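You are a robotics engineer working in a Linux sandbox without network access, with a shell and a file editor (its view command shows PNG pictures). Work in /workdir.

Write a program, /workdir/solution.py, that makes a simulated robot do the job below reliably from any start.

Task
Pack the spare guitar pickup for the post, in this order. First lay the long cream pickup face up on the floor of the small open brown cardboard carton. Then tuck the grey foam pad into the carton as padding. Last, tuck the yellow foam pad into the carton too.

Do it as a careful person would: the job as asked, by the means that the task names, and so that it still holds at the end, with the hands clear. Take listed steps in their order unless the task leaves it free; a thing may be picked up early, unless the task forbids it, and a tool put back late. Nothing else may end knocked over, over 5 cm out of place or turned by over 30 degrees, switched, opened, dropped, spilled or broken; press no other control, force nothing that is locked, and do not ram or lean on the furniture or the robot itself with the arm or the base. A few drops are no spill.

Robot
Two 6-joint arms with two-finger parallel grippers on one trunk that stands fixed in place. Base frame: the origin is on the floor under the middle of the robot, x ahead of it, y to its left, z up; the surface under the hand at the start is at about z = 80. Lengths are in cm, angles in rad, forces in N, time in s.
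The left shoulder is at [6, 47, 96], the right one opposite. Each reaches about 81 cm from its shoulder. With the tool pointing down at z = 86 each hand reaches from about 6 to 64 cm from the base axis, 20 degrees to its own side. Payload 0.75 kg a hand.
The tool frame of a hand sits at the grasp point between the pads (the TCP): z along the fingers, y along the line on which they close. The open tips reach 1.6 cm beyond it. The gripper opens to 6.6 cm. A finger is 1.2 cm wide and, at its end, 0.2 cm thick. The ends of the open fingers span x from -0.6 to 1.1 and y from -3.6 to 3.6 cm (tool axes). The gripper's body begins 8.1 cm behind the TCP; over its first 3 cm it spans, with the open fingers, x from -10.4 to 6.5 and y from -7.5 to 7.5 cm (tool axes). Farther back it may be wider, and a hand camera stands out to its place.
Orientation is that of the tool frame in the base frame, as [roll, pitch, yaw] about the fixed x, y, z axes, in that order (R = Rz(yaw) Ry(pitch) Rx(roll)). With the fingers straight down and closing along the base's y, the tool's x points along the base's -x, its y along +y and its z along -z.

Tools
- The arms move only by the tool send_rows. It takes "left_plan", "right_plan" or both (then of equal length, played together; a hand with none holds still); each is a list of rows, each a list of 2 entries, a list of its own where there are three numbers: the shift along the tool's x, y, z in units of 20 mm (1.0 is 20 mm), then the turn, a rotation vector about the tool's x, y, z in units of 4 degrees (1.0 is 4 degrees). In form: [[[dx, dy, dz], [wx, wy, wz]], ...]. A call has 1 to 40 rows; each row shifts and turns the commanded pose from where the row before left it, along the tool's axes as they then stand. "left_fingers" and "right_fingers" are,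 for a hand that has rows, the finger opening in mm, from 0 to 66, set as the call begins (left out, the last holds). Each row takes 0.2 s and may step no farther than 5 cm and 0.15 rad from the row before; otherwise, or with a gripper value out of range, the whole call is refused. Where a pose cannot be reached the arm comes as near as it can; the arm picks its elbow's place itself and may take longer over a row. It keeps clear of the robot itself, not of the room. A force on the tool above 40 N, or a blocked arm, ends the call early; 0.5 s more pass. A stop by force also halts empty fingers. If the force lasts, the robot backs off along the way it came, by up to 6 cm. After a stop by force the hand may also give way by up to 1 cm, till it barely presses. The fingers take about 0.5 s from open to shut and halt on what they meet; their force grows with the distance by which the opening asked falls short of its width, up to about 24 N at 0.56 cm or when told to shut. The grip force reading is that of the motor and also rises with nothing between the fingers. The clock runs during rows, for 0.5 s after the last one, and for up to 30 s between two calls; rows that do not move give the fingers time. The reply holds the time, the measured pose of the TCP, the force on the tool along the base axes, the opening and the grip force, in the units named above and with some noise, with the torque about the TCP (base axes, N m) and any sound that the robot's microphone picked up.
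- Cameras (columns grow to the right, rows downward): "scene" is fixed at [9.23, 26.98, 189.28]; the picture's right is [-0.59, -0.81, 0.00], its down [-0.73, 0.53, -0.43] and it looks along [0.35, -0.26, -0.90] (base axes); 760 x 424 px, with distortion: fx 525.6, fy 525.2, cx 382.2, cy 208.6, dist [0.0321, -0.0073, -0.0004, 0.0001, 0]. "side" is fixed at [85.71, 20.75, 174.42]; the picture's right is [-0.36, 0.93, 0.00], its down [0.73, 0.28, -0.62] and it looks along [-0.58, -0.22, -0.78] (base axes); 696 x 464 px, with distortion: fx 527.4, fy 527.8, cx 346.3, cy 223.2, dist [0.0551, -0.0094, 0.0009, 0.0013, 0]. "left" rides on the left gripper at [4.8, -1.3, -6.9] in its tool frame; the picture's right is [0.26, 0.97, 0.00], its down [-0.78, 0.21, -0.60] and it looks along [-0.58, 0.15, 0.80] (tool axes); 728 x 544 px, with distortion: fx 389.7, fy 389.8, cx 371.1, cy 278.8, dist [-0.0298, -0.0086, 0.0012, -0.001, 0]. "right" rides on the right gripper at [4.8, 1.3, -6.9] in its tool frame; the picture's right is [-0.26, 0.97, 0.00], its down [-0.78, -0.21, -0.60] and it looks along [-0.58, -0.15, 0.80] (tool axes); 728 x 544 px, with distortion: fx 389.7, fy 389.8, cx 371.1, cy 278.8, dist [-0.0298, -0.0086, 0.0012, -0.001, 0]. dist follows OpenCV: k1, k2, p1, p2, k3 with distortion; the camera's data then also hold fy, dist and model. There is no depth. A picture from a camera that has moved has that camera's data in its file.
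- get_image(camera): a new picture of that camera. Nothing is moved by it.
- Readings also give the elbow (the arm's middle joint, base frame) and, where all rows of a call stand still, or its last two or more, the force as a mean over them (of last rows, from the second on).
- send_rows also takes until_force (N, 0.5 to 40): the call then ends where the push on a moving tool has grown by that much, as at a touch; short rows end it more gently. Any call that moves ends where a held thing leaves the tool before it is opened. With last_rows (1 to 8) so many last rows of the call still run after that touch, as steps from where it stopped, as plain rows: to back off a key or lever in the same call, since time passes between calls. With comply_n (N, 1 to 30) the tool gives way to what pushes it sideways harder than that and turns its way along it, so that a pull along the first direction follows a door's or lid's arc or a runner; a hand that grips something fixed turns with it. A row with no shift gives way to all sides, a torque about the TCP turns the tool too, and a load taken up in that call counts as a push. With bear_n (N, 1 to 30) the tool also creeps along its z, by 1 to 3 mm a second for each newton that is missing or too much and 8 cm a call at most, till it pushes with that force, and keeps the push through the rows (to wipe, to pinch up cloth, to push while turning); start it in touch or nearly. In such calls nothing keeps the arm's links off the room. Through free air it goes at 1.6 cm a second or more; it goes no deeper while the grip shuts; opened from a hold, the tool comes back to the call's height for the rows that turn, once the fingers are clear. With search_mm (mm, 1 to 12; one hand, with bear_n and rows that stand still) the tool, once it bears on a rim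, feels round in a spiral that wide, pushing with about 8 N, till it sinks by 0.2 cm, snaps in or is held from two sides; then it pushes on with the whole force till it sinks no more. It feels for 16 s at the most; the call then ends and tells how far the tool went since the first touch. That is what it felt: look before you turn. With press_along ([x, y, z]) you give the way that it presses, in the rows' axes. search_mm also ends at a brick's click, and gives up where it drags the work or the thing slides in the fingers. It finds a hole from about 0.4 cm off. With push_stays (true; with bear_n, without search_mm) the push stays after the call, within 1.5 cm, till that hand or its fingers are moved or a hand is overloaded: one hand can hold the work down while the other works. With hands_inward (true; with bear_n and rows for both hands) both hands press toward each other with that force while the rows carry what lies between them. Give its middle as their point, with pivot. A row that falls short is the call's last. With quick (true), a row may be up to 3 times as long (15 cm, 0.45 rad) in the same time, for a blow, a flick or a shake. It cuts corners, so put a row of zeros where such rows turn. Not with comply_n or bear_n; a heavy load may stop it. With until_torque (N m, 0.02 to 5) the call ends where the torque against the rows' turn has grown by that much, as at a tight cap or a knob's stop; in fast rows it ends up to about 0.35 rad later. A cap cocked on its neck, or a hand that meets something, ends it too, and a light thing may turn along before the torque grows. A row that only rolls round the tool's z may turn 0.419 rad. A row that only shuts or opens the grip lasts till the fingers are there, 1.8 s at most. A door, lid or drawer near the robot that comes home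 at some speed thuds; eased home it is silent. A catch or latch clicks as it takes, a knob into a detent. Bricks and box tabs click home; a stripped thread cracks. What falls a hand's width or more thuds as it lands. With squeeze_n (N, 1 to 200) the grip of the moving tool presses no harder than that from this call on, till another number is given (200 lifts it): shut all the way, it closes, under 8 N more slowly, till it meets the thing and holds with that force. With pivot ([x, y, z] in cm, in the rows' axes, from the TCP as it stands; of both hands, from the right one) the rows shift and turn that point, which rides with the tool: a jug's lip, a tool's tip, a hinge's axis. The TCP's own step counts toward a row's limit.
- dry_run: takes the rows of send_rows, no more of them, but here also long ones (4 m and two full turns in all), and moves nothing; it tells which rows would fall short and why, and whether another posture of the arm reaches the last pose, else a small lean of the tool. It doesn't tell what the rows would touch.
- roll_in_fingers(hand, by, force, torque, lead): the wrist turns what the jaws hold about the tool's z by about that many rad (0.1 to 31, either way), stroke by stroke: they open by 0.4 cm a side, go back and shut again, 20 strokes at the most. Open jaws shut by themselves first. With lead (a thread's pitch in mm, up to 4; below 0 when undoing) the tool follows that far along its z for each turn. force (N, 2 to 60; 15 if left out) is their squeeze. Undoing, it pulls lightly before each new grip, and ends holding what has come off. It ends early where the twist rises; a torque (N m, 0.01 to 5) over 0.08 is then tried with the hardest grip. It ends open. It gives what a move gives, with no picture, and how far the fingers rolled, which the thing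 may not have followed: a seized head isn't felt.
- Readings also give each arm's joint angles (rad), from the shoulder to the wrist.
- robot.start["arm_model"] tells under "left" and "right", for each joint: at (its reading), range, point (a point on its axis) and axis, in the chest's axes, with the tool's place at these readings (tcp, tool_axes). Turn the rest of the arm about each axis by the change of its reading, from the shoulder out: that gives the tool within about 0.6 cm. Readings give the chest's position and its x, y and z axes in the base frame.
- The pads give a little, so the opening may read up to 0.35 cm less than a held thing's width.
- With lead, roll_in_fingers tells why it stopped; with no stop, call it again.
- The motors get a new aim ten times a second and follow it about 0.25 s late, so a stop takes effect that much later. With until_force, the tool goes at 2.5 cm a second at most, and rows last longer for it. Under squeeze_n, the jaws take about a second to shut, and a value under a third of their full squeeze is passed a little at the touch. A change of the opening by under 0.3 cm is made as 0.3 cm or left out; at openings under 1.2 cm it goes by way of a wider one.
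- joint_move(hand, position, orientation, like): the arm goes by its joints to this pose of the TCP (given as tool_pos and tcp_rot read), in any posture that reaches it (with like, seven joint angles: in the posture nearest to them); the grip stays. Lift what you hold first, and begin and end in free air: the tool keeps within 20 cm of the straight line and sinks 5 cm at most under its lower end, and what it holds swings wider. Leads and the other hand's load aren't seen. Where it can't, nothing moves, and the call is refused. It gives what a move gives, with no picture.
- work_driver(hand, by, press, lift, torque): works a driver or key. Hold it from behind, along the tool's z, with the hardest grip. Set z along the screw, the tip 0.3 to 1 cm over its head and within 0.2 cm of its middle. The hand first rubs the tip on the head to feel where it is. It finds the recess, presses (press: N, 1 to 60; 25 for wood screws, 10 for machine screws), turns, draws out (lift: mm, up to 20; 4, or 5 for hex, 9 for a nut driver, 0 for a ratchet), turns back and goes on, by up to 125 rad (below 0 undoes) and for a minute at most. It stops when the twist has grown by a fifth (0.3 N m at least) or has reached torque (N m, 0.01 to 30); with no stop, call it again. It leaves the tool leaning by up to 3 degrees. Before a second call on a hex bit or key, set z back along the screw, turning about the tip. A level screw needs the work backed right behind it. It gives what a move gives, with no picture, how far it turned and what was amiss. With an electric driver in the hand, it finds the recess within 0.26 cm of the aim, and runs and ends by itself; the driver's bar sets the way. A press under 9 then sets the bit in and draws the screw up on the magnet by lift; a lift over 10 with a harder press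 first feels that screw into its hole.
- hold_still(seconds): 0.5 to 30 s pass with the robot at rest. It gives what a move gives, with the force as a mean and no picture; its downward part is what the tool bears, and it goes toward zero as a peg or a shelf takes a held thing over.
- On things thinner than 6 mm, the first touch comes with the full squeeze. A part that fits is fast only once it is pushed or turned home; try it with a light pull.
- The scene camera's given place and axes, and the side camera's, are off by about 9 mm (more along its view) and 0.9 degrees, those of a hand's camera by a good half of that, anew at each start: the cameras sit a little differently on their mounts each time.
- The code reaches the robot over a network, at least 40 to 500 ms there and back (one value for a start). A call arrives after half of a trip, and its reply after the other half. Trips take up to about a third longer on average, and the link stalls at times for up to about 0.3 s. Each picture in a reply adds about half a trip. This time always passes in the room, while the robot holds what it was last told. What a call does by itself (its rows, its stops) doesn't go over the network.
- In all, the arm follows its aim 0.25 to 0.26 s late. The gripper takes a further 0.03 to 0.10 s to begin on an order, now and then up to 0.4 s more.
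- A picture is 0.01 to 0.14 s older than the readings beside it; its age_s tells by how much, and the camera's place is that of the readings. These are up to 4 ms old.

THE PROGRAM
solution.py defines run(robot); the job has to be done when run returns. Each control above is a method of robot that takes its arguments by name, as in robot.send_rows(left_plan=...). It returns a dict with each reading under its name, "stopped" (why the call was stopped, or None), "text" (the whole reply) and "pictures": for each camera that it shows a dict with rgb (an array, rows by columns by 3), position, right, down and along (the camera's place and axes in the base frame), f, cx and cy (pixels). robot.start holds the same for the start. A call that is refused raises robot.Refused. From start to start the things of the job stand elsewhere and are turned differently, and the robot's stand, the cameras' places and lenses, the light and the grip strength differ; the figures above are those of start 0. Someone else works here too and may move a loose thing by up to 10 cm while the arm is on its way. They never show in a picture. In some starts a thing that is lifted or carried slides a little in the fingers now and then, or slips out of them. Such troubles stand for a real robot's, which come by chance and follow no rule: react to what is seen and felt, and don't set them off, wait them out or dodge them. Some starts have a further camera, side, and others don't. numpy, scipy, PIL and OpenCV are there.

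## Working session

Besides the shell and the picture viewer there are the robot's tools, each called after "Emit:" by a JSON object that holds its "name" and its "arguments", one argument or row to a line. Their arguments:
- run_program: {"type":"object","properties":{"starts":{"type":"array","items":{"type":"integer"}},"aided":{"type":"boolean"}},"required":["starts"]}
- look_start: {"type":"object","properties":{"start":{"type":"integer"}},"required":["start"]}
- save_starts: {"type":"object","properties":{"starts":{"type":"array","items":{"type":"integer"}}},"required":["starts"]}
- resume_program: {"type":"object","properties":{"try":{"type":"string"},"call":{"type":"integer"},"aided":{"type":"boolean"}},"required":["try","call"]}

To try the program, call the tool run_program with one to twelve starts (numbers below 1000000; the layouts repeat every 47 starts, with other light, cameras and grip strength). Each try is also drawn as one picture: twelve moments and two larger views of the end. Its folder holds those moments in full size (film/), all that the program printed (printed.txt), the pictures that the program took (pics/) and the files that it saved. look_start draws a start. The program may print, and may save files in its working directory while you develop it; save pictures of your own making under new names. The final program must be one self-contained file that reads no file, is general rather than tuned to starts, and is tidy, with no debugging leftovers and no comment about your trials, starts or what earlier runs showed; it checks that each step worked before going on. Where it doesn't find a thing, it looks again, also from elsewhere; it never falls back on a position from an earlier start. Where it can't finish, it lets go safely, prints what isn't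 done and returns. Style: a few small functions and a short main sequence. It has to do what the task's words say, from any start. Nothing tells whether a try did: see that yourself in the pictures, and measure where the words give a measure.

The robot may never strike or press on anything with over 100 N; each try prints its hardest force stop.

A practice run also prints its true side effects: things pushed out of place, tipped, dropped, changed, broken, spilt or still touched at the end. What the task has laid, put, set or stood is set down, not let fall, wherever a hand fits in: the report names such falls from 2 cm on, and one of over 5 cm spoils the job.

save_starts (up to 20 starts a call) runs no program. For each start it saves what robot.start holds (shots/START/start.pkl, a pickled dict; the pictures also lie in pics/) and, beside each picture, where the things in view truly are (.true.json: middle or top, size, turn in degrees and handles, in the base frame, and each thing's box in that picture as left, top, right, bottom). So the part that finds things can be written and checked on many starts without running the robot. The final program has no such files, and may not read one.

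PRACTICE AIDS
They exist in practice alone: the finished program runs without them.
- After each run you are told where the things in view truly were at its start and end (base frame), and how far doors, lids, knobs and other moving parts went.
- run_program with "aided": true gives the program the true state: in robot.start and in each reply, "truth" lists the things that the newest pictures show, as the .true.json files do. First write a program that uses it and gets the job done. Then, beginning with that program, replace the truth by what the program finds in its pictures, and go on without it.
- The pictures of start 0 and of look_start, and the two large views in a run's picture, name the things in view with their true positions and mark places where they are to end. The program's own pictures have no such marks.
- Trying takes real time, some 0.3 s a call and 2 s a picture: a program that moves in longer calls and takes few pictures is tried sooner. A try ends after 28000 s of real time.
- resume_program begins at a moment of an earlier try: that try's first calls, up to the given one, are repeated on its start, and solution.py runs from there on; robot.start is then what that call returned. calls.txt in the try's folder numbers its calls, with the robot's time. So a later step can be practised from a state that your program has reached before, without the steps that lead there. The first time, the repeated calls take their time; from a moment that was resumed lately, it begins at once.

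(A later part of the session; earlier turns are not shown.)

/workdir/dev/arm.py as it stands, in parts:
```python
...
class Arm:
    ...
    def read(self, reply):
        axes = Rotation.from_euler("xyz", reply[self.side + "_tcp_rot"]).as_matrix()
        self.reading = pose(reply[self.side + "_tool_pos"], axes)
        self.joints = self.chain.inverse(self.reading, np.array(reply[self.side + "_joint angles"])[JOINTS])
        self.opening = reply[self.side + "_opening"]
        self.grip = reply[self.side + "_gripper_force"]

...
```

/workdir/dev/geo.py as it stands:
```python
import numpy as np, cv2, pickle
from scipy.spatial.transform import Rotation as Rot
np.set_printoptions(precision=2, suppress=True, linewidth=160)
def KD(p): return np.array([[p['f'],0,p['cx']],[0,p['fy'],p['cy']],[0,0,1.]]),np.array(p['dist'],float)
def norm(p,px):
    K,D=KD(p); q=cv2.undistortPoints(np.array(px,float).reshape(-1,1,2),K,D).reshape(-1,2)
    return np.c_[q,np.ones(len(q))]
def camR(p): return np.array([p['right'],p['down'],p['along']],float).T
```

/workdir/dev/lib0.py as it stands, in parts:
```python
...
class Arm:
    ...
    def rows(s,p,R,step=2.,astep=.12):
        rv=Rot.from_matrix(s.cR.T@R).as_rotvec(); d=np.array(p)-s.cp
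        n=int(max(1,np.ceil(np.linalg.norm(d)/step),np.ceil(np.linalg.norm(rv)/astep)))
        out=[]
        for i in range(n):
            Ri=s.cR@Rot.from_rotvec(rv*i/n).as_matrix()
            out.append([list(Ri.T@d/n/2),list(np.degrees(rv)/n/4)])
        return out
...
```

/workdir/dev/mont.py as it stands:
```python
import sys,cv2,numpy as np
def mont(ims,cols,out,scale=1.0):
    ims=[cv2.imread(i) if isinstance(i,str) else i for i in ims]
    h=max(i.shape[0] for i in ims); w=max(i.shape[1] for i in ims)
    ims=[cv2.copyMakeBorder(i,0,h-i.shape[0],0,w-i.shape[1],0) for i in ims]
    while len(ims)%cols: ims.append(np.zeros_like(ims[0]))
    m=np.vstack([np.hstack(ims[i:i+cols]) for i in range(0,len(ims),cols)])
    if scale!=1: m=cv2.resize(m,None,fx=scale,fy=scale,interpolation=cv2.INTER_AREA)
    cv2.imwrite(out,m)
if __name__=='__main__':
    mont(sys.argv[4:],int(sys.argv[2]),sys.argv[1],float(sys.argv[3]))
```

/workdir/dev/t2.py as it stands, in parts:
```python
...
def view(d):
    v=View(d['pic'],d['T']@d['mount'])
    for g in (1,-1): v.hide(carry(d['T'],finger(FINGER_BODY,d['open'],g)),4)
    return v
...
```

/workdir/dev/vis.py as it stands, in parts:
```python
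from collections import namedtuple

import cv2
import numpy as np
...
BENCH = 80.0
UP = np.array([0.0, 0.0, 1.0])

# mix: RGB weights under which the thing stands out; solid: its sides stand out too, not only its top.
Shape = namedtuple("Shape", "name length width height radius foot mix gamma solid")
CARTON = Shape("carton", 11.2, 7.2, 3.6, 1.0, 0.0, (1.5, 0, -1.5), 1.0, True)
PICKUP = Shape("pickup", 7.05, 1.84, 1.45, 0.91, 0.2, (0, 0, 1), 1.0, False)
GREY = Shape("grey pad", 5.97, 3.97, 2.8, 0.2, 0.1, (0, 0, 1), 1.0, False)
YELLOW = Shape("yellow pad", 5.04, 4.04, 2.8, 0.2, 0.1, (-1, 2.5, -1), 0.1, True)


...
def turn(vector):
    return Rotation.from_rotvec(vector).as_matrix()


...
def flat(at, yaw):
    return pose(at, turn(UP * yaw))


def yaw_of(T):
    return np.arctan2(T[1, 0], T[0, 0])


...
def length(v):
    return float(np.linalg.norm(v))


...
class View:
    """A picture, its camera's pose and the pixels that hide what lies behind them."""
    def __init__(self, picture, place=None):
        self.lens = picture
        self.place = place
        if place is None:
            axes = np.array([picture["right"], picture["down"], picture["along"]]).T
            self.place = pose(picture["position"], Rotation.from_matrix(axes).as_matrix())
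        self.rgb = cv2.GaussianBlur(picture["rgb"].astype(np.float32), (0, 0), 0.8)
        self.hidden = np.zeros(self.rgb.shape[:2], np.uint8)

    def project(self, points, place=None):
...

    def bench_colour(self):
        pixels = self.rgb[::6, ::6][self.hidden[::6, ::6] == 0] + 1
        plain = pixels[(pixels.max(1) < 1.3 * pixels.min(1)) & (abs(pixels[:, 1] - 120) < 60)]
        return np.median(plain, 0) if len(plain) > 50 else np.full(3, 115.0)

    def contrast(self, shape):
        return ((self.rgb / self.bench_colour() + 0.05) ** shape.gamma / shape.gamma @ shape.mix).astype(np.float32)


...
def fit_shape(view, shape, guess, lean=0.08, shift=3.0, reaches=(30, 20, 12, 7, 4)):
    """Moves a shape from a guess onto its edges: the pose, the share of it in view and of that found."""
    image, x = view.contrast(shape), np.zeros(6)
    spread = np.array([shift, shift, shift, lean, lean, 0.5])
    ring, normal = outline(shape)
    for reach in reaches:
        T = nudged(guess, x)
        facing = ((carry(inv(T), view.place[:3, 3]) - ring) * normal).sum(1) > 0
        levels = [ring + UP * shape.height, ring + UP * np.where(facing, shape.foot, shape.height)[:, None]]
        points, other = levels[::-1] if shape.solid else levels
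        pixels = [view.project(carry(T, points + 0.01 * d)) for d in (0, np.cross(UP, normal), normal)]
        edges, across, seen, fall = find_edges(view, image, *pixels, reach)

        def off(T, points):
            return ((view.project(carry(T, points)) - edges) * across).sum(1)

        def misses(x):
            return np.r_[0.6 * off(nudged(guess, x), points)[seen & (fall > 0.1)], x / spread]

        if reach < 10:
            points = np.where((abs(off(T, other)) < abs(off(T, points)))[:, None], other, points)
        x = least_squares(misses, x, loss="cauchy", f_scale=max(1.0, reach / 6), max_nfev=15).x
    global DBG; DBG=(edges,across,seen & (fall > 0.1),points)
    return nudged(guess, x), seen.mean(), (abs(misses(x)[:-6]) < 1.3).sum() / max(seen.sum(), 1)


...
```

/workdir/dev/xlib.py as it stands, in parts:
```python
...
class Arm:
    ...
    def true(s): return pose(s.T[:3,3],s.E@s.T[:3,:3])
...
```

```bash
cd /workdir; ls runs runs/005_start19 runs/005_start19/pics | head -100; tail -25 runs/005_start19/printed.txt | cut -c1-900
```

```text
runs:
003_start0
004_start19
005_start19

runs/005_start19:
calls.txt
film
film.png
pics
printed.txt
solution.py

runs/005_start19/pics:
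000_left.json
000_left.png
000_right.json
000_right.png
000_scene.json
000_scene.png
000_side.json
000_side.png
001_right.json
001_right.png
006_right.json
006_right.png
010_right.json
010_right.png
012_right.json
012_right.png
014_right.json
014_right.png
017_right.json
017_right.png
020_right.json
020_right.png
023_right.json
023_right.png
029_right.json
029_right.png
040_right.json
040_right.png
054_right.json
054_right.png
057_right.json
057_right.png
060_right.json
060_right.png
062_right.json
062_right.png
064_right.json
064_right.png
068_right.json
068_right.png
071_right.json
071_right.png
077_right.json
077_right.png
084_right.json
084_right.png
086_right.json
086_right.png
090_right.json
090_right.png
094_right.json
094_right.png
096_right.json
096_right.png
098_right.json
098_right.png
101_right.json
101_right.png
104_right.json
104_right.png
107_right.json
107_right.png
113_right.json
113_right.png
121_right.json
121_right.png
123_right.json
123_right.png
127_right.json
127_right.png
   see yellow pad [ 29.5  -46.12  80.04] [-140.75    1.49] 1.0 1.0 droop [-1.99 -1.53  0.  ]
 #82 t110 r to [ 29.5  -46.12  81.54] err [-0.06  0.1   0.04] rot 0.3 dq [ 6. 94. 39.] lag [ -1.  13.  10. -12. -13.  10.] F [2.5, 0.1, 8.2] o 6.57 0.1 
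   see yellow pad [ 29.42 -46.15  79.98] [-140.9     0.79] 0.92 1.0 droop [-1.99 -1.53  0.  ]
   in hand [ 0.25 -0.09  3.19]
None
 #85 t114 r to [ 29.49 -46.04  86.49] err [-0.07 -0.24  0.25] rot 1.0 dq [  -3. -164.  -59.] lag [ -2. -21.  -6.  -5.  -2.   1.] F [0.3, 0.1, -11.5] o 3.63 1.6 
   in hand [0.25 0.28 3.25] [ 0.82 -1.01 -0.65] 0.6416666666666667 0.7792207792207793
 #87 t118 r to [ 38.21 -21.95  88.09] err [-0.19  0.09 -0.26] rot 0.3 dq [ 641.  499. -691.] lag [ -1.  10. -10.   5.   2. -10.] F [-12.8, -10.6, -1.0] o 3.63 2.9 
   see carton [ 41.24 -23.07  80.13] [-17.95   0.16] 0.48 1.0 droop [-1.99 -1.53  0.  ]
 #89 t121 r to [ 43.89 -24.34  86.33] err [ 0.05 -0.06 -0.44] rot 0.6 dq [-129.  134. -144.] lag [ 1.  0. -1.  1. -3. -1.] F [-7.9, -3.7, 1.4] o 3.63 3.0 
 #90 t122 r to [ 43.89 -24.34  86.33] err [-0.01  0.04 -0.65] rot 0.4 dq [6. 1. 6.] lag [  2. -35.   8.  -2.  -4.  -1.] F [16.9, 8.5, -2.5] o 3.63 3.0 
 #91 t123 r to [ 43.89 -24.34  86.33] err [-0.14 -0.01 -0.08] rot 0.4 dq [ -0. -12.  -1.] lag [ -1. -36.  -2.   4.  -7.  -3.] F [-1.1, -0.9, -9.6] o 3.63 2.6 
 #92 t124 r to [ 43.89 -24.34  86.33] err [0.04 0.16 0.22] rot 0.4 dq [-1. -5. -3.] lag [ -2. -33.   1.  -0.  -5.  -1.] F [10.0, 6.1, -3.5] o 3.63 2.6 
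   see carton [ 41.38 -22.63  80.05] [-17.66   0.3 ] 0.28 1.0 droop [-1.99 -1.53  0.  ]
RESUME 93 C=np.array( [[0.9529, 0.3034, 0.0, 41.3816], [-0.3034, 0.9529, 0.0, -22.6277], [0.0, 0.0, 1.0, 80.0514], [0.0, 0.0, 0.0, 1.0]] );H=np.array( [[-0.0069, 1.0, 0.0012, 0.2518], [1.0, 0.0069, -0.0038, 0.0], [-0.0038, 0.0011, -1.0, 3.1934], [0.0, 0.0, 0.0, 1.0]] );a.command=np.array( [[-0.95351, 0.30127, -0.00795, 44.55378], [0.30078, 0.95295, 0.03752, -24.2132], [0.01888, 0.03339, -0.99926, 89.59798], [0.0, 0.0, 0.0, 1.0]] );a.lag=np.array( [[-0.0018, -0.0329, -0.0018, -0.0024, -0.0045, -0.0011], [0.0019, 0.0003, 0.0084, 0.0044, -0.0073, -0.0014]] );a.droop=np.array( [-0.0348, -0.0267, 0.0] );a.mount=np.array( [[-0.2524, -0.7776, -0.5759, 4.941], [0.9676, -0.206, -0.1459, 1.493], [-0.0052, -0.5941, 0.8044, -6.5963], [0.0, 0.0, 0.0, 1.0]] )
 #94 t126 r to [ 44.04 -23.89  84.54] err [ 0.05 -0.04  0.21] rot 0.2 dq [ 6. 37.  4.] lag [ 2.  4. 10.  0. -8. -2.] F [2.5, 1.3, 6.2] o 3.63 1.8 
 #95 t128 r to [ 44.04 -23.89  84.54] err [0.04 0.07 0.01] rot 0.5 dq [2. 1. 6.] lag [ 0.  7.  5.  7.  1. -2.] F [4.0, 0.9, 6.6] o 3.63 2.7 
 #96 t129 r to [ 44.11 -24.33  84.04] err [-0.13  0.23 -0.02] rot 0.5 dq [-8.  7. 10.] lag [-5.  7.  5.  0.  2. -7.] F [1.1, 1.3, 4.8] o 3.63 2.7 
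 #97 t130 r to [ 44.11 -24.33  84.04] err [-0.02 -0.04 -0.17] rot 0.2 dq [-4.  3.  0.] lag [-4.  4.  4. -1. -6. -5.] F [-4.5, -1.8, 3.6] o 3.63 2.2 
 #98 t132 r to [ 44.11 -24.33  82.24] err [ 0.09 -0.11  0.17] rot 0.2 dq [-3. 26. 11.] lag [-1.  8. 10. -1. -7.  0.] F [3.5, 3.4, 9.0] o 3.63 1.9 
 #99 t133 r to [ 44.11 -24.33  82.24] err [ 0.03 -0.05 -0.  ] rot 0.3 dq [1. 4. 1.] lag [  4.   5.  15.  -2. -13.   3.] F [-0.4, 0.3, 6.5] o 3.63 1.2 
 #103 t137 r to [ 44.11 -24.21  86.22] err [ 0.04 -0.03 -0.19] rot 0.5 dq [ -0. -55. -50.] lag [  1. -41.   5.   2. -12.  -2.] F [5.6, 3.0, -8.0] o 4.95 0.1 
 #104 t140 r to [ 38.19 -22.37  90.  ] err [0.1  0.15 0.2 ] rot 0.9 dq [ 114. -186.  141.] lag [  2. -34.  12.   2.  -1.   1.] F [16.0, 10.1, -4.2] o 4.98 0.1 
   see carton [ 36.76 -23.23  84.75] [-7.71  4.18] 0.71 0.36 droop [3.83 5.92 0.  ]
   TRUTH carton [ 35.3 -21.4] -10 | pick [-0.71  2.31] z89.3 yaw -1 top 90.2 tilt 4 | grey [-2.38 -0.93] z89.7 yaw -0 top 91.2 tilt  | yell [ 3.23 -0.45] z90.0 yaw 91 top 91.5 tilt 
```

```bash
cd /workdir/dev; P=../runs/005_start19/pics; ls $P | tail -12; python3 mont.py /tmp/m1.png 2 0.9 $P/093_right.png $P/100_right.png $P/102_right.png $P/105_right.png 2>&1 | tail -1; ls $P | grep png | tr '\n' ' '
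```

```text
104_right.json
104_right.png
107_right.json
107_right.png
113_right.json
113_right.png
121_right.json
121_right.png
123_right.json
123_right.png
127_right.json
127_right.png
AttributeError: 'NoneType' object has no attribute 'shape'
000_left.png 000_right.png 000_scene.png 000_side.png 001_right.png 006_right.png 010_right.png 012_right.png 014_right.png 017_right.png 020_right.png 023_right.png 029_right.png 040_right.png 054_right.png 057_right.png 060_right.png 062_right.png 064_right.png 068_right.png 071_right.png 077_right.png 084_right.png 086_right.png 090_right.png 094_right.png 096_right.png 098_right.png 101_right.png 104_right.png 107_right.png 113_right.png 121_right.png 123_right.png 127_right.png 
```

```bash
cd /workdir/dev; P=../runs/005_start19/pics; python3 mont.py /tmp/m1.png 2 0.9 $P/113_right.png $P/121_right.png $P/123_right.png $P/127_right.png; python3 mont.py /tmp/m2.png 2 0.9 $P/040_right.png $P/054_right.png $P/077_right.png $P/090_right.png; cat ../runs/005_start19/calls.txt | sed -n '110,130p' | cut -c1-250
```

```text
(no output)
```

View /tmp/m1.png

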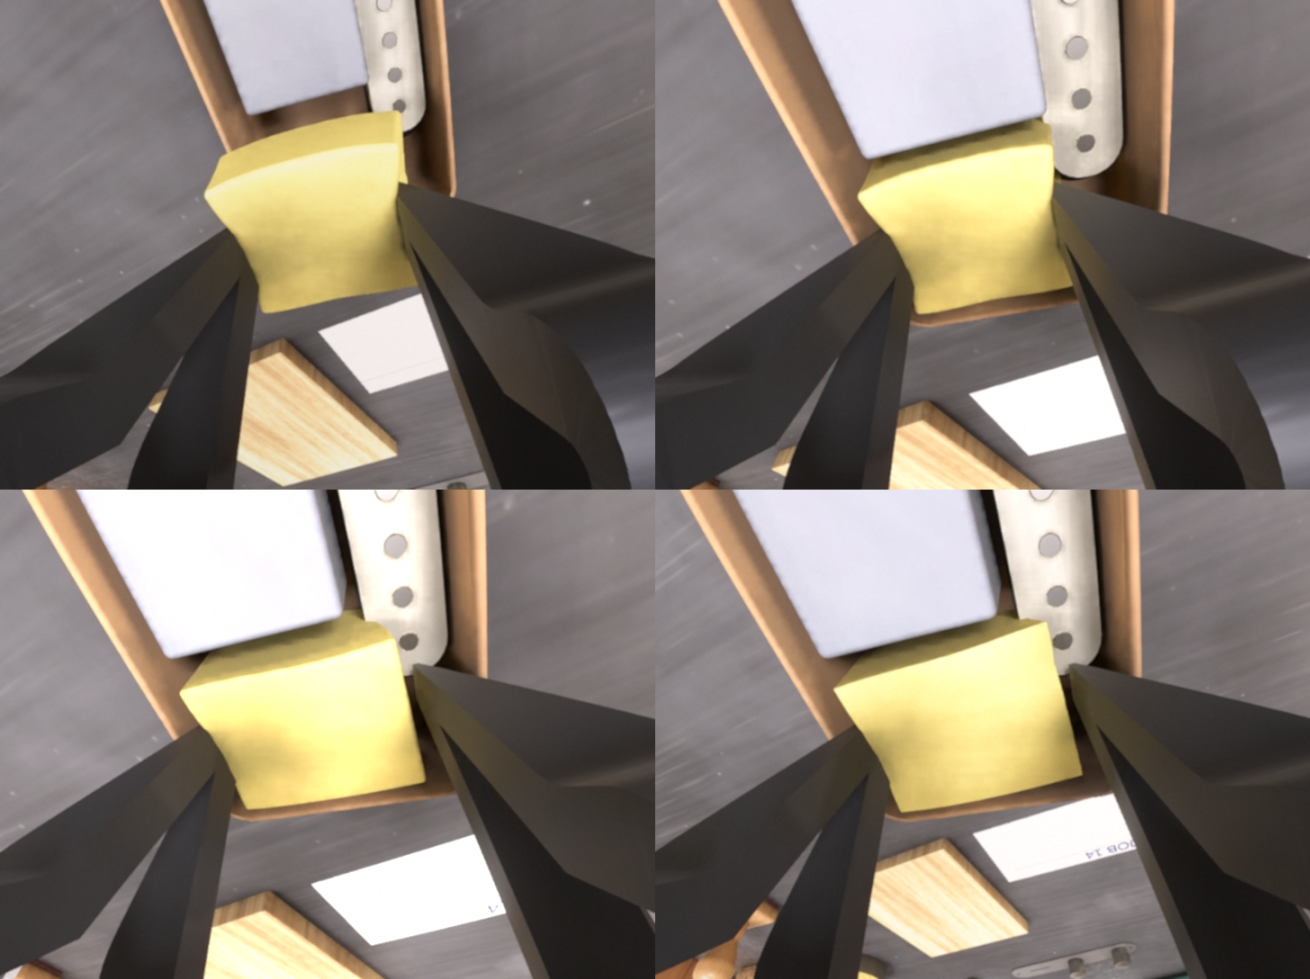

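View /tmp/m2.png

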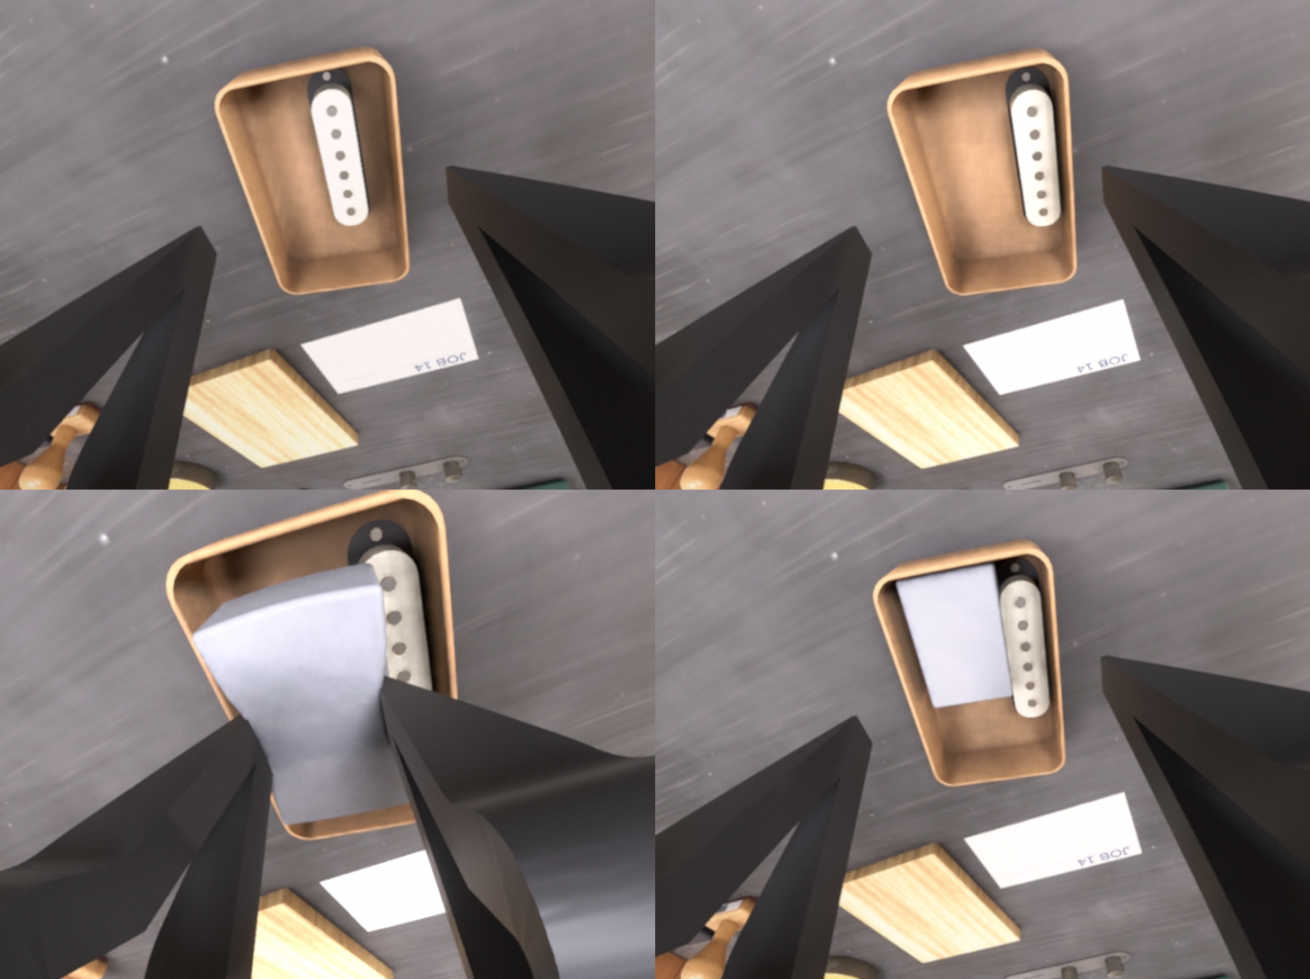

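```bash
cd /workdir/dev; cat col.py | head -30; ls ../shots/5 ../shots/5/pics; python3 - <<'E'
import json
t=json.load(open('/workdir/shots/5/pics/000_scene.true.json'))
print(type(t)); 
for x in (t if isinstance(t,list) else t['things'])[:30]: print(str(x)[:260])
E
python3 mont.py /tmp/m1.png 2 0.95 ../shots/5/pics/000_scene.png ../shots/12/pics/000_scene.png ../shots/23/pics/000_scene.png ../shots/30/pics/000_scene.png
```

```text
from geo import *
from fing import proj
import json
from mont import mont
names=['cream spare pickup','grey foam cleaning pad','yellow foam wax applicator','open screw carton']
st={};crops={n:[] for n in names}
for k in range(34):
    s=pickle.load(open(f'../shots/{k}/start.pkl','rb'))
    for cam,p in s['pictures'].items():
        T={t['name']:t for t in json.load(open(f'../shots/{k}/pics/000_{cam}.true.json'))['things']}
        im=p['rgb'].astype(float);H,W=im.shape[:2]
        for n in names:
            t=T.get(n)
            if not t or 'box' not in t: continue
            l,tp,r,b=t['box']
            if l<12 or tp<12 or r>W-12 or b>H-12: continue
            cx,cy=(l+r)//2,(tp+b)//2
            c=np.median(im[cy-2:cy+3,cx-2:cx+3].reshape(-1,3),0)
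            ring=np.vstack([im[tp-11:tp-4,l:r].reshape(-1,3),im[b+4:b+11,l:r].reshape(-1,3),im[tp:b,l-11:l-4].reshape(-1,3),im[tp:b,r+4:r+11].reshape(-1,3)])
            tb=np.median(ring,0)
            if c.max()<70: continue
            q=np.log(c/tb); st.setdefault((n,cam in('left','right')),[]).append([q[1],q[0]-q[1],q[2]-q[1],*c,*tb])
            if cam=='scene':
                cr=cv2.getRectSubPix(p['rgb'],(64,64),(cx,cy)); crops[n].append(cv2.resize(cr[...,::-1],None,fx=1.4,fy=1.4))
for k,v in sorted(st.items()):
    v=np.array(v); print(k,len(v)); print(np.percentile(v,[0,10,50,90,100],axis=0))
mont(sum([crops[n][:16] for n in names],[]),16,'/tmp/a.png')
../shots/5:
pics
start.pkl

../shots/5/pics:
000_left.json
000_left.png
000_left.true.json
000_right.json
000_right.png
000_right.true.json
000_scene.json
000_scene.png
000_scene.true.json
000_side.json
000_side.png
000_side.true.json
<class 'dict'>
{'name': 'cream spare pickup', 'centre': [25.7, -11.5, 80.7], 'size': [8.4, 2.1, 1.5], 'yaw': -61.0, 'tilt': 0, 'foot_top_z': [80.0, 81.5], 'box': [376, 197, 393, 246]}
{'name': 'screw box', 'top': [41.5, -1.7, 80.4], 'size': [10.6, 6.6], 'yaw': 62.0}
{'name': 'grey foam cleaning pad', 'centre': [39.0, 11.0, 81.4], 'corners': [[40.7, 8.2, 81.8], [40.8, 13.8, 81.8], [37.3, 13.8, 81.8], [37.2, 8.2, 81.8]], 'top_z': 82.8, 'box': [205, 258, 253, 307]}
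{'name': 'open screw carton', 'centre': [41.5, -1.7, 81.8], 'size': [11.2, 7.2, 3.6], 'yaw': 62.0, 'tilt': 0, 'foot_top_z': [80.0, 83.6], 'box': [239, 175, 310, 245]}
{'name': 'yellow foam wax applicator', 'centre': [35.9, -15.5, 81.4], 'corners': [[38.7, -16.4, 81.7], [36.1, -12.6, 82.1], [33.1, -14.6, 81.7], [35.7, -18.4, 82.1]], 'top_z': 82.8, 'box': [336, 149, 362, 184]}
{'name': 'nine volt battery', 'centre': [31.5, 9.2, 80.8], 'size': [4.8, 2.6, 1.7], 'yaw': -90.0, 'tilt': 0, 'foot_top_z': [80.0, 81.7], 'box': [258, 286, 290, 320]}
{'name': 'white index card', 'centre': [58.0, 1.0, 80.0], 'size': [12.7, 7.6, 0.0], 'yaw': -90.0, 'tilt': 0, 'foot_top_z': [80.0, 80.0], 'box': [143, 133, 228, 196]}
{'name': 'red test probe', 'centre': [64.5, 25.0, 80.6], 'size': [1.4, 1.4, 11.0], 'yaw': -90.0, 'tilt': 91, 'foot_top_z': [79.8, 81.5], 'box': [20, 240, 71, 282]}
{'name': 'rubber stamp', 'centre': [55.0, -31.0, 83.9], 'size': [6.2, 3.2, 7.8], 'yaw': -90.0, 'tilt': 0, 'foot_top_z': [80.0, 87.8], 'handles': [[55.0, -31.0, 86.1]], 'box': [299, 21, 332, 66]}
{'name': 'black test probe', 'centre': [64.5, 33.0, 80.6], 'size': [1.4, 1.4, 11.0], 'yaw': -90.0, 'tilt': 91, 'foot_top_z': [79.8, 81.5], 'box': [-11, 284, 31, 324]}
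{'name': 'maple finish sample', 'centre': [62.0, -13.0, 80.6], 'size': [12.0, 16.0, 1.2], 'yaw': -86.0, 'tilt': 0, 'foot_top_z': [80.0, 81.2], 'box': [163, 53, 279, 149]}
```

View /tmp/m1.png

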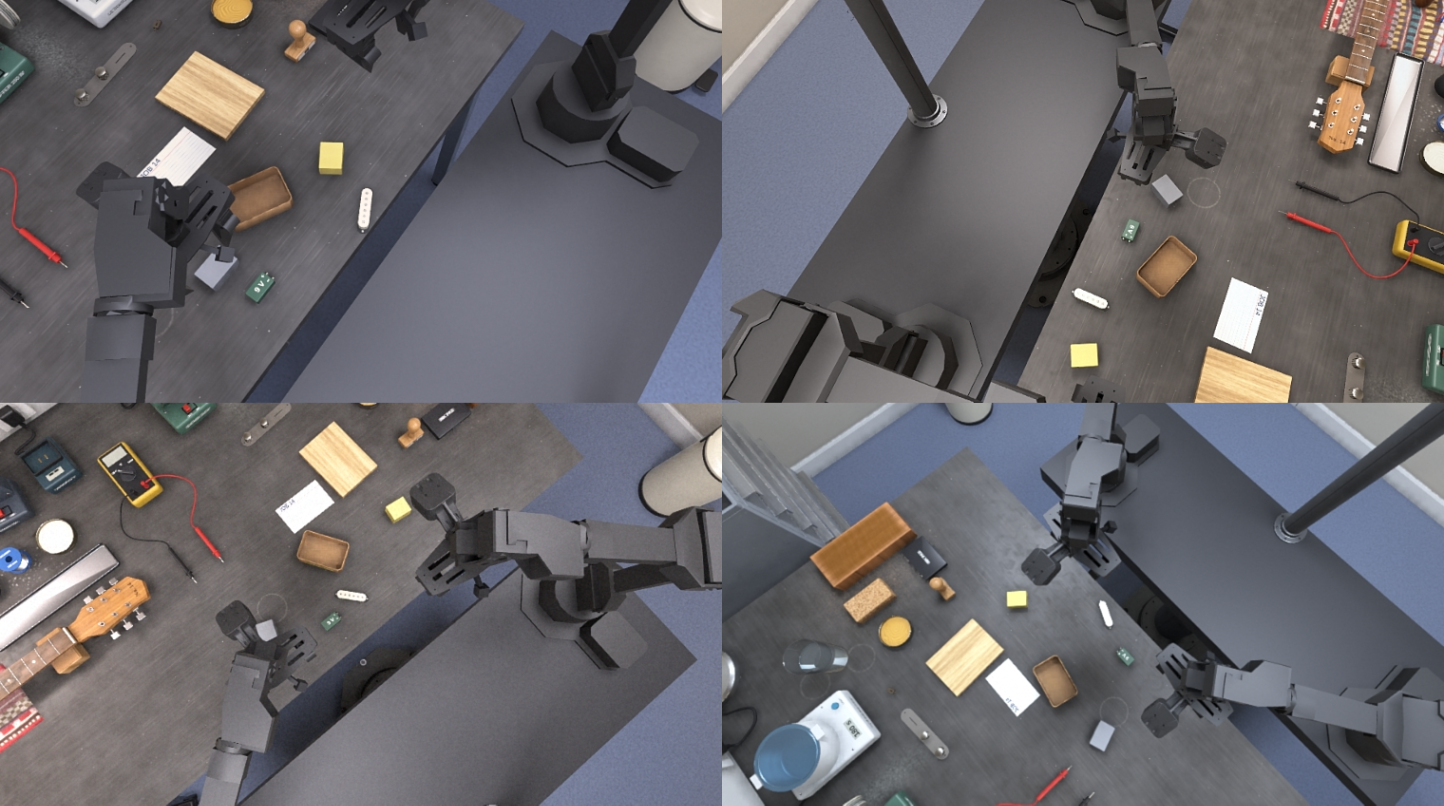

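```bash
cd /workdir/dev; python3 col.py 2>&1 | cut -c1-110; cat > lay.py <<'E'
import json,glob,pickle,numpy as np
exec(open('vis.py').read())
NM={CARTON.name:'open screw carton',PICKUP.name:'cream spare pickup',GREY.name:'grey foam cleaning pad',YELLOW.name:'yellow foam wax applicator'}
def tp(t):
    if 'corners' in t:
        c=np.array(t['corners']); a=c[1]-c[0]+c[2]-c[3]; b=c[2]-c[1]+c[3]-c[0]
        if length(a)<length(b): a=b
        y=np.arctan2(a[1],a[0])
    else: y=np.radians(t['yaw'])
    return flat([*t['centre'][:2],80],(y+np.pi/2)%np.pi-np.pi/2)
def layout(k):
    T={}
    for f in glob.glob(f'/workdir/shots/{k}/pics/*.true.json'):
        for t in json.load(open(f))['things']: T[t['name']]=t
    return {n:tp(T[m]) for n,m in NM.items() if m in T},T
if __name__=='__main__':
  for k in range(34):
    L,T=layout(k); o='%2d'%k
    for n in NM:
        if n not in L: o+=' | --'; continue
        p=L[n][:2,3]; o+=' | %s %3.0f,%3.0f'%(n[0],*p)
        for s in (47,-47):
            d=p-[6,s]; a=abs((np.degrees(yaw_of(L[n])-np.arctan2(d[1],d[0]))+90)%180-90)
            o+=' %2.0f/%2.0f'%(length(d),a) if length(d)<72 else '   -  '
    print(o)
E
python3 lay.py
```

```text
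('cream spare pickup', False) 67
[[ -0.3   -0.11  -0.18  96.    87.    74.    79.    79.    78.  ]
 [  0.41  -0.05  -0.09 179.6  171.   163.    95.6   93.8   95.8 ]
 [  0.74  -0.02  -0.03 253.   251.   246.   119.   116.   116.  ]
 [  0.92   0.03   0.02 255.   255.   255.   139.   136.4  144.4 ]
 [  1.13   0.06   0.05 255.   255.   255.   166.   168.   174.  ]]
('cream spare pickup', True) 16
[[  0.47  -0.07  -0.07 217.   213.   199.    94.    91.    90.  ]
 [  0.54  -0.06  -0.06 221.   215.5  211.   108.5  112.   114.  ]
 [  0.65  -0.02  -0.03 254.   253.   253.5  130.5  126.   129.5 ]
 [  0.81   0.03   0.05 255.   255.   255.   150.   145.   145.  ]
 [  0.87   0.04   0.07 255.   255.   255.   155.   158.   166.  ]]
('grey foam cleaning pad', False) 68
[[  0.33  -0.05  -0.01 121.   125.   128.    79.    75.    75.5 ]
 [  0.49  -0.04   0.03 161.7  159.   166.1   88.4   82.7   87.7 ]
 [  0.59  -0.03   0.04 192.   192.5  204.   107.5  106.   108.  ]
 [  0.67  -0.03   0.06 221.3  228.3  240.2  128.9  128.3  132.  ]
 [  0.87  -0.     0.08 248.   252.   255.   151.   146.   151.  ]]
('grey foam cleaning pad', True) 31
[[  0.17  -0.08  -0.03 117.   121.   132.    90.    88.    87.  ]
 [  0.58  -0.05   0.03 190.   192.   201.    94.    92.    92.  ]
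 [  0.62  -0.04   0.05 214.   213.   227.   120.   112.   109.  ]
 [  0.76  -0.03   0.06 247.   242.   254.   136.   132.   134.  ]
 [  0.81  -0.02   0.07 254.   254.   255.   178.   164.   158.  ]]
('open screw carton', False) 68
[[ -0.09   0.17  -0.35 122.    93.    66.    72.    71.    66.  ]
 [  0.11   0.21  -0.34 140.1  106.4   78.7   81.25  75.7   79.7 ]
 [  0.33   0.23  -0.32 175.   138.   101.   102.    98.   101.  ]
 [  0.46   0.26  -0.29 201.9  157.8  118.3  121.3  118.   117.3 ]
 [  0.63   0.28  -0.26 228.   175.   136.   139.   136.   140.  ]]
('open screw carton', True) 31
[[  0.02   0.13  -0.34 116.    91.    70.    74.    77.    74.5 ]
 [  0.25   0.17  -0.31 159.   127.    91.    85.    81.    81.  ]
 [  0.45   0.21  -0.28 199.   160.   119.   101.    99.    99.  ]
 [  0.62   0.22  -0.23 231.   181.   140.   123.   116.   111.  ]
 [  0.72   0.24  -0.18 255.   204.   149.   134.   127.   126.  ]]
('yellow foam wax applicator', False) 68
[[  0.49  -0.11  -0.55 212.   202.   121.    71.    70.    69.  ]
 [  0.58  -0.06  -0.49 231.7  217.4  141.1   94.7   92.1   92.1 ]
 [  0.79  -0.02  -0.37 253.5  252.   176.5  116.5  111.   111.5 ]
 [  0.93   0.04  -0.07 255.   255.   234.3  141.6  140.9  140.9 ]
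 [  1.08   0.08   0.   255.   255.   255.   159.   156.   163.  ]]
('yellow foam wax applicator', True) 33
[[  0.49  -0.1   -0.51 222.   199.   121.    98.    98.    97.  ]
 [  0.55  -0.07  -0.3  232.2  231.4  185.   102.4  104.4  104.2 ]
 [  0.7   -0.03  -0.1  254.   254.   227.   123.   121.   119.  ]
 [  0.85   0.02   0.03 255.   255.   255.   156.4  146.4  143.4 ]
 [  0.89   0.05   0.06 255.   255.   255.   162.   155.   151.  ]]
 0 | c  47,-31   -   44/68 | p  29,-29   -   29/86 | g  33, -2 56/34 52/26 | y  46,-44   -   41/82
 1 | c  43,-13 70/17 50/62 | p  32,-20 71/23 38/41 | g  32, 23 35/45   -   | y  35,-30   -   34/16
 2 | c  45,-26   -   44/87 | p  34,-21   -   38/63 | g  40,  4 55/64 61/ 8 | y  53,-39   -   48/81
 3 | c  43, -6 64/22 55/81 | p  33,-20   -   38/43 | g  49, 21 50/78   -   | y  44,-19   -   47/88
 4 | c  48, 16 52/28   -   | p  30, -2 54/78 52/23 | g  30, 27 32/75   -   | y  47,-14   -   52/14
 5 | c  42, -2 60/64 58/10 | p  26,-12 62/10 41/58 | g  39, 11 49/44 67/29 | y  36,-16 69/ 9 43/78
 6 | c  51, 13 56/81   -   | p  40,-10 67/27 51/47 | g  48, 30 45/36   -   | y  48,-12   -   55/26
 7 | c  47, -1 63/76 62/ 7 | p  38, -1 58/22 56/46 | g  39, 31 36/77   -   | y  42,-14 71/49 49/30
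 8 | c  47, -2 64/62 61/20 | p  33,-20   -   38/ 7 | g  51, 16 54/41   -   | y  47,-14   -   53/81
 9 | c  46, -0 62/52 61/48 | p  26,  0 51/15 51/60 | g  45, 24 45/71   -   | y  33,-10 63/34 46/28
10 | c  43,-23   -   44/ 1 | p  28,-22 72/46 33/12 | g  46, -4 65/58 59/24 | y  34,-36   -   30/ 8
11 | c  48,-10 71/ 8 56/77 | p  34,-39   -   29/79 | g  37,  1 56/81 57/33 | y  44,-40   -   39/ 1
12 | c  41,-12 68/51 50/25 | p  29,-23   -   33/45 | g  35,  4 52/23 59/88 | y  32,-34   -   30/ 0
13 | c  46, -1 63/64 61/16 | p  36,-29   -   34/81 | g  48, 16 52/34   -   | y  39,-20   -   42/39
14 | c  44, 20 46/60   -   | p  40, -6 63/75 53/ 2 | g  48, 35 44/40   -   | y  46,-16   -   50/24
15 | c  46, -8 68/28 56/53 | p  27,-28   -   29/56 | g  43, 13 50/27 70/75 | y  46,-25   -   46/11
16 | c  55, -2 69/32 67/60 | p  40,-18   -   45/54 | g  44,-10 68/55 53/24 | y  34,-26   -   35/ 5
17 | c  50, -5 68/32 61/54 | p  27,-21 71/26 33/30 | g  46, 10 55/77 69/20 | y  35,-16 70/41 42/28
18 | c  44, -9 68/ 3 54/76 | p  27,-18 68/82 36/45 | g  38, 20 42/ 6   -   | y  32,-25   -   34/30
19 | c  42,-22   -   44/48 | p  35,-37   -   31/59 | g  29, -8 59/87 46/33 | y  29,-46   -   23/42
20 | c  48, -2 64/84 61/ 1 | p  27,  2 50/72 53/60 | g  45, 39 40/32   -   | y  33,-11 64/43 45/76
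21 | c  46, -1 62/15 61/66 | p  27,-20 70/13 34/44 | g  35,  3 53/76 58/40 | y  42,-13 70/ 1 49/77
22 | c  46,  6 57/27 67/71 | p  33, 12 44/27 65/89 | g  35, 32 32/78   -   | y  48, -6 68/18 59/66
23 | c  51,-10   -   58/ 7 | p  38, -9 64/78 50/ 8 | g  43, 12 51/23 70/78 | y  47,-31   -   44/61
24 | c  41,  0 58/45 59/62 | p  26,  6 46/56 56/10 | g  41, 11 50/87 68/12 | y  28,-14 65/50 39/ 4
25 | c  42, -1 60/86 58/11 | p  32,-18 69/14 39/77 | g  36, 28 36/ 0   -   | y  41,-16 72/56 47/47
26 | c  40,-15 71/62 47/14 | p  29,-22   -   34/59 | g  41, -1 60/56 58/18 | y  48,-45   -   42/53
27 | c  46,  4 58/48 65/33 | p  35, 13 44/21 67/44 | g  35, 34 32/12   -   | y  48,-13   -   54/ 9
28 | c  41, -5 63/65 55/ 9 | p  39,-24   -   41/72 | g  45,  8 55/29 67/71 | y  38,-32   -   35/32
29 | c  47,  2 61/22 64/61 | p  26,-23   -   32/ 6 | g  33, 19 39/66 71/ 0 | y  36,-29   -   35/62
30 | c  54,-13   -   59/42 | p  32,-17 69/47 40/17 | g  54,  5 64/61 71/27 | y  47,-35   -   43/54
31 | c  53, 12 59/ 8   -   | p  41,  5 55/33 63/73 | g  47, 36 43/72   -   | y  45, -4 65/ 6 58/74
32 | c  49, -9 70/56 57/29 | p  32,-13 65/64 43/54 | g  38, 17 44/62 72/11 | y  42,-23   -   43/63
33 | c  42, 14 49/36 70/41 | p  26,  1 50/66 52/20 | g  39, 30 37/46   -   | y  31,-10 62/41 45/81
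```

```bash
cd /workdir/dev; python3 - <<'E'
s=open('vis.py').read()
s=s.replace('''# mix: RGB weights under which the thing stands out; solid: its sides stand out too, not only its top.
Shape = namedtuple("Shape", "name length width height radius foot mix gamma solid")
CARTON = Shape("carton", 11.2, 7.2, 3.6, 1.0, 0.0, (1.5, 0, -1.5), 1.0, True)
PICKUP = Shape("pickup", 7.05, 1.84, 1.45, 0.91, 0.2, (0, 0, 1), 1.0, False)
GREY = Shape("grey pad", 5.97, 3.97, 2.8, 0.2, 0.1, (0, 0, 1), 1.0, False)
YELLOW = Shape("yellow pad", 5.04, 4.04, 2.8, 0.2, 0.1, (-1, 2.5, -1), 0.1, True)
''','''# colour: ranges of log brightness, red/green and blue/green against the bench.
# mix, gamma: RGB weights and curve under which the edges stand out; solid: the sides do so too, not only the top.
Shape = namedtuple("Shape", "name length width height radius foot colour mix gamma solid")
CARTON = Shape("carton", 11.2, 7.2, 3.6, 1.0, 0.0, [(-0.7, 0.9), (0.13, 0.4), (-0.45, -0.17)], (1.5, 0, -1.5), 1.0, True)
PICKUP = Shape("pickup", 7.05, 1.84, 1.45, 0.91, 0.2, [(0.45, 2), (-0.06, 0.06), (-0.14, 0.04)], (0, 0, 1), 1.0, False)
GREY = Shape("grey pad", 5.97, 3.97, 2.8, 0.2, 0.1, [(0.38, 1), (-0.07, 0.0), (0.01, 0.1)], (0, 0, 1), 1.0, False)
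YELLOW = Shape("yellow pad", 5.04, 4.04, 2.8, 0.2, 0.1, [(0.3, 2), (-0.08, 0.08), (-0.6, -0.12)], (-1, 2.5, -1), 0.1, True)
''')
s=s.replace('''    global DBG; DBG=(edges,across,seen & (fall > 0.1),points)
''','')
open('vis.py','w').write(s)
E
cat > find.py <<'E'


# ---------------------------------------------------------------- finding

CELL = 0.25
MAP = np.stack(np.meshgrid(np.arange(16, 70, CELL), np.arange(-62, 62, CELL), indexing="ij"), -1)


def likeness(view, colour):
    r, g, b = np.moveaxis(np.log((view.rgb + 1) / view.bench), -1, 0)
    like = view.hidden == 0
    for value, (low, high), blur in zip((g, r - g, b - g), colour, (0.2, 0.07, 0.08)):
        like = like * (1 - np.maximum(low - value, value - high) / blur).clip(0, 1)
    return like.astype(np.float32)


def from_above(view, image, height):
    pixels = view.project(np.dstack([MAP, np.full(MAP.shape[:2], BENCH + height)]))
    return cv2.remap(image, pixels.clip(-9, 9000).astype(np.float32), None, cv2.INTER_LINEAR)


def stencil(shape, yaw):
    """Weights that reward a shape's face (of the carton, its rim) and punish what lies around it."""
    steps = np.arange(-34, 35) * CELL
    local = abs(np.stack(np.meshgrid(steps, steps, indexing="ij"), -1) @ turn(UP * yaw)[:2, :2])
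    local -= np.array([shape.length, shape.width]) / 2 - shape.radius
    out = np.linalg.norm(local.clip(0), axis=-1) + local.max(-1).clip(None, 0) - shape.radius
    face, around = (out < 0) & (out > (-0.8 if shape is CARTON else -9)), (out > 0.4) & (out < 1.5)
    return (face / face.sum() - 1.3 * around / around.sum()).astype(np.float32)


def candidates(view, shape):
    """The likeliest places of a shape in a picture, as (score, pose)."""
    like = likeness(view, shape.colour)
    if shape is not CARTON:
        like = np.maximum(like, 0.75 * ((view.rgb.min(2) > 235) & (view.hidden == 0)), dtype=np.float32)
    plan = from_above(view, like, 0.75 * shape.height)
    yaws = np.arange(0, np.pi, np.pi / 24)
    scores = np.array([cv2.filter2D(plan, -1, stencil(shape, yaw), borderType=cv2.BORDER_CONSTANT) for yaw in yaws])
    best, found = scores.max(0), []
    for _ in range(3):
        i, j = np.unravel_index(best.argmax(), best.shape)
        found.append((best[i, j], flat([*MAP[i, j], BENCH], yaws[scores[:, i, j].argmax()])))
        best[np.linalg.norm(MAP - MAP[i, j], axis=-1) < 0.7 * shape.length] = -1
    return found
E
python3 - <<'E'
s=open('/workdir/dev/vis.py').read()
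s=s.replace('''        self.hidden = np.zeros(self.rgb.shape[:2], np.uint8)
''','''        self.hidden = np.zeros(self.rgb.shape[:2], np.uint8)
''')
s=s.replace('''    def bench_colour(self):''','''    @cached_property
    def bench(self):''').replace('self.bench_colour()','self.bench').replace('from collections import namedtuple\n','from collections import namedtuple\nfrom functools import cached_property\n')
open('/workdir/dev/vis.py','w').write(s)
E
cat > t4.py <<'E'
from lay import *
import lay,time
exec(open('find.py').read())
t0=time.time(); rows={}
for k in range(34):
    s=pickle.load(open(f'../shots/{k}/start.pkl','rb')); L,_=layout(k)
    for cam in ('scene','side'):
        v=View(s['pictures'][cam])
        for sh in (CARTON,PICKUP,GREY,YELLOW):
            c=candidates(v,sh); T=L[sh.name]
            d=[length(p[:2,3]-T[:2,3]) for _,p in c]
            tr=[(sc,dd,abs((np.degrees(yaw_of(p)-yaw_of(T))+90)%180-90)) for (sc,p),dd in zip(c,d) if dd<4.5]
            fa=[(sc,p[:2,3]) for (sc,p),dd in zip(c,d) if dd>=4.5]
            rows.setdefault(sh.name,[]).append([*(tr[0] if tr else (0,0,0)),fa[0][0]])
            if not tr or tr[0][0]<fa[0][0]+.15 or tr[0][2]>20: print(k,cam,sh.name,np.round(tr[:1],2),'false',round(float(fa[0][0]),2),fa[0][1],'true',T[:2,3])
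for n,r in rows.items(): print(n); print(np.percentile(r,[0,10,50,90,100],axis=0).round(2).T)
print(time.time()-t0)
E
python3 t4.py
```

```text
0 scene carton [[0.6  1.96 1.  ]] false 0.54 [ 66.25 -56.5 ] true [ 47.  -30.9]
2 side carton [[0.68 2.31 2.  ]] false 0.56 [ 64.  -30.5] true [ 44.7 -25.7]
3 scene pickup [[0.76 2.29 4.5 ]] false 0.72 [ 17.25 -59.  ] true [ 33.4 -20.1]
4 scene pickup [[0.54 1.9  1.5 ]] false 0.59 [28.75 28.  ] true [30.5 -1.5]
4 side carton [[0.47 0.64 2.5 ]] false 0.4 [ 66.25 -53.75] true [47.9 15.5]
5 scene carton [[0.57 1.21 5.5 ]] false 0.45 [ 56.25 -11.5 ] true [41.5 -1.7]
5 side carton [[0.69 1.57 2.  ]] false 0.65 [ 54.5 -52.5] true [41.5 -1.7]
9 side carton [[0.53 1.55 2.  ]] false 0.5 [63.75 21.  ] true [45.8 -0.3]
9 side grey pad [[ 0.92  1.18 11.31]] false 0.78 [66.  6.] true [45.1 24. ]
12 side carton [[0.51 1.77 2.5 ]] false 0.38 [ 60.   -25.25] true [ 40.9 -11.6]
13 side carton [[0.61 2.12 5.  ]] false 0.46 [ 64.25 -58.5 ] true [45.7 -1.3]
14 side carton [[0.47 1.66 9.  ]] false 0.43 [66.25 56.  ] true [43.5 19.7]
15 side carton [[0.51 3.91 0.5 ]] false 0.58 [64.  46.5] true [46.  -7.5]
15 side pickup [[0.93 1.68 1.5 ]] false 0.79 [ 60.25 -37.25] true [ 27.  -27.5]
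16 scene yellow pad [[0.49 0.7  0.53]] false 0.55 [ 61.   -29.25] true [ 34.4 -26.5]
16 side carton [[ 0.55  3.59 88.  ]] false 0.36 [64.5  41.75] true [54.8 -1.7]
17 side carton [[0.64 1.78 0.5 ]] false 0.54 [64. 24.] true [49.9 -4.6]
18 scene yellow pad [[0.71 0.36 2.58]] false 0.57 [ 55.25 -29.5 ] true [ 31.6 -25.1]
19 side carton [[0.66 1.34 2.  ]] false 0.69 [66.   56.25] true [ 41.9 -22.2]
20 side carton [[0.63 1.22 1.  ]] false 0.59 [64.25 26.25] true [47.5 -1.8]
23 scene grey pad [[ 0.69  2.55 20.07]] false 0.61 [26.  38.5] true [43.4 12.3]
24 scene yellow pad [[0.36 2.87 7.6 ]] false 0.33 [27.    4.25] true [ 28.1 -14.5]
25 side yellow pad [[ 0.44  2.48 77.42]] false 0.54 [ 54.25 -21.  ] true [ 41.2 -15.6]
26 scene grey pad [[0.73 1.9  2.43]] false 0.66 [ 41.25 -59.  ] true [41.1 -1.4]
26 side grey pad [[0.95 0.69 2.43]] false 0.82 [ 22.   -59.75] true [41.1 -1.4]
27 side carton [[0.68 2.62 2.5 ]] false 0.58 [62.75 28.5 ] true [45.8  4.4]
29 scene pickup [] false 0.74 [ 58.25 -33.  ] true [ 26.3 -22.7]
31 scene yellow pad [[0.76 0.74 1.61]] false 0.68 [46.75 36.  ] true [45.3 -4.5]
32 side carton [[0.44 0.83 4.  ]] false 0.55 [64.25 34.5 ] true [48.7 -8.8]
carton
[[4.40e-01 5.40e-01 7.20e-01 9.30e-01 9.70e-01]
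 [1.00e-01 3.80e-01 1.37e+00 2.32e+00 3.91e+00]
 [0.00e+00 5.00e-01 2.00e+00 4.50e+00 8.80e+01]
 [8.00e-02 3.10e-01 4.20e-01 5.80e-01 6.90e-01]]
pickup
[[0.   0.91 0.97 0.99 0.99]
 [0.   0.55 1.23 2.33 3.98]
 [0.   0.5  2.   4.15 4.5 ]
 [0.36 0.57 0.6  0.73 0.79]]
grey pad
[[ 0.66  0.79  0.95  0.98  1.  ]
 [ 0.14  0.53  1.2   2.43  3.85]
 [ 0.03  1.02  2.01  4.4  20.07]
 [ 0.16  0.34  0.46  0.67  0.82]]
yellow pad
[[3.600e-01 7.500e-01 9.300e-01 9.900e-01 1.000e+00]
 [1.500e-01 5.900e-01 1.280e+00 2.590e+00 3.650e+00]
 [9.000e-02 2.600e-01 2.040e+00 5.010e+00 7.742e+01]
 [2.000e-02 3.300e-01 4.500e-01 5.900e-01 6.800e-01]]
40.56436204910278
```

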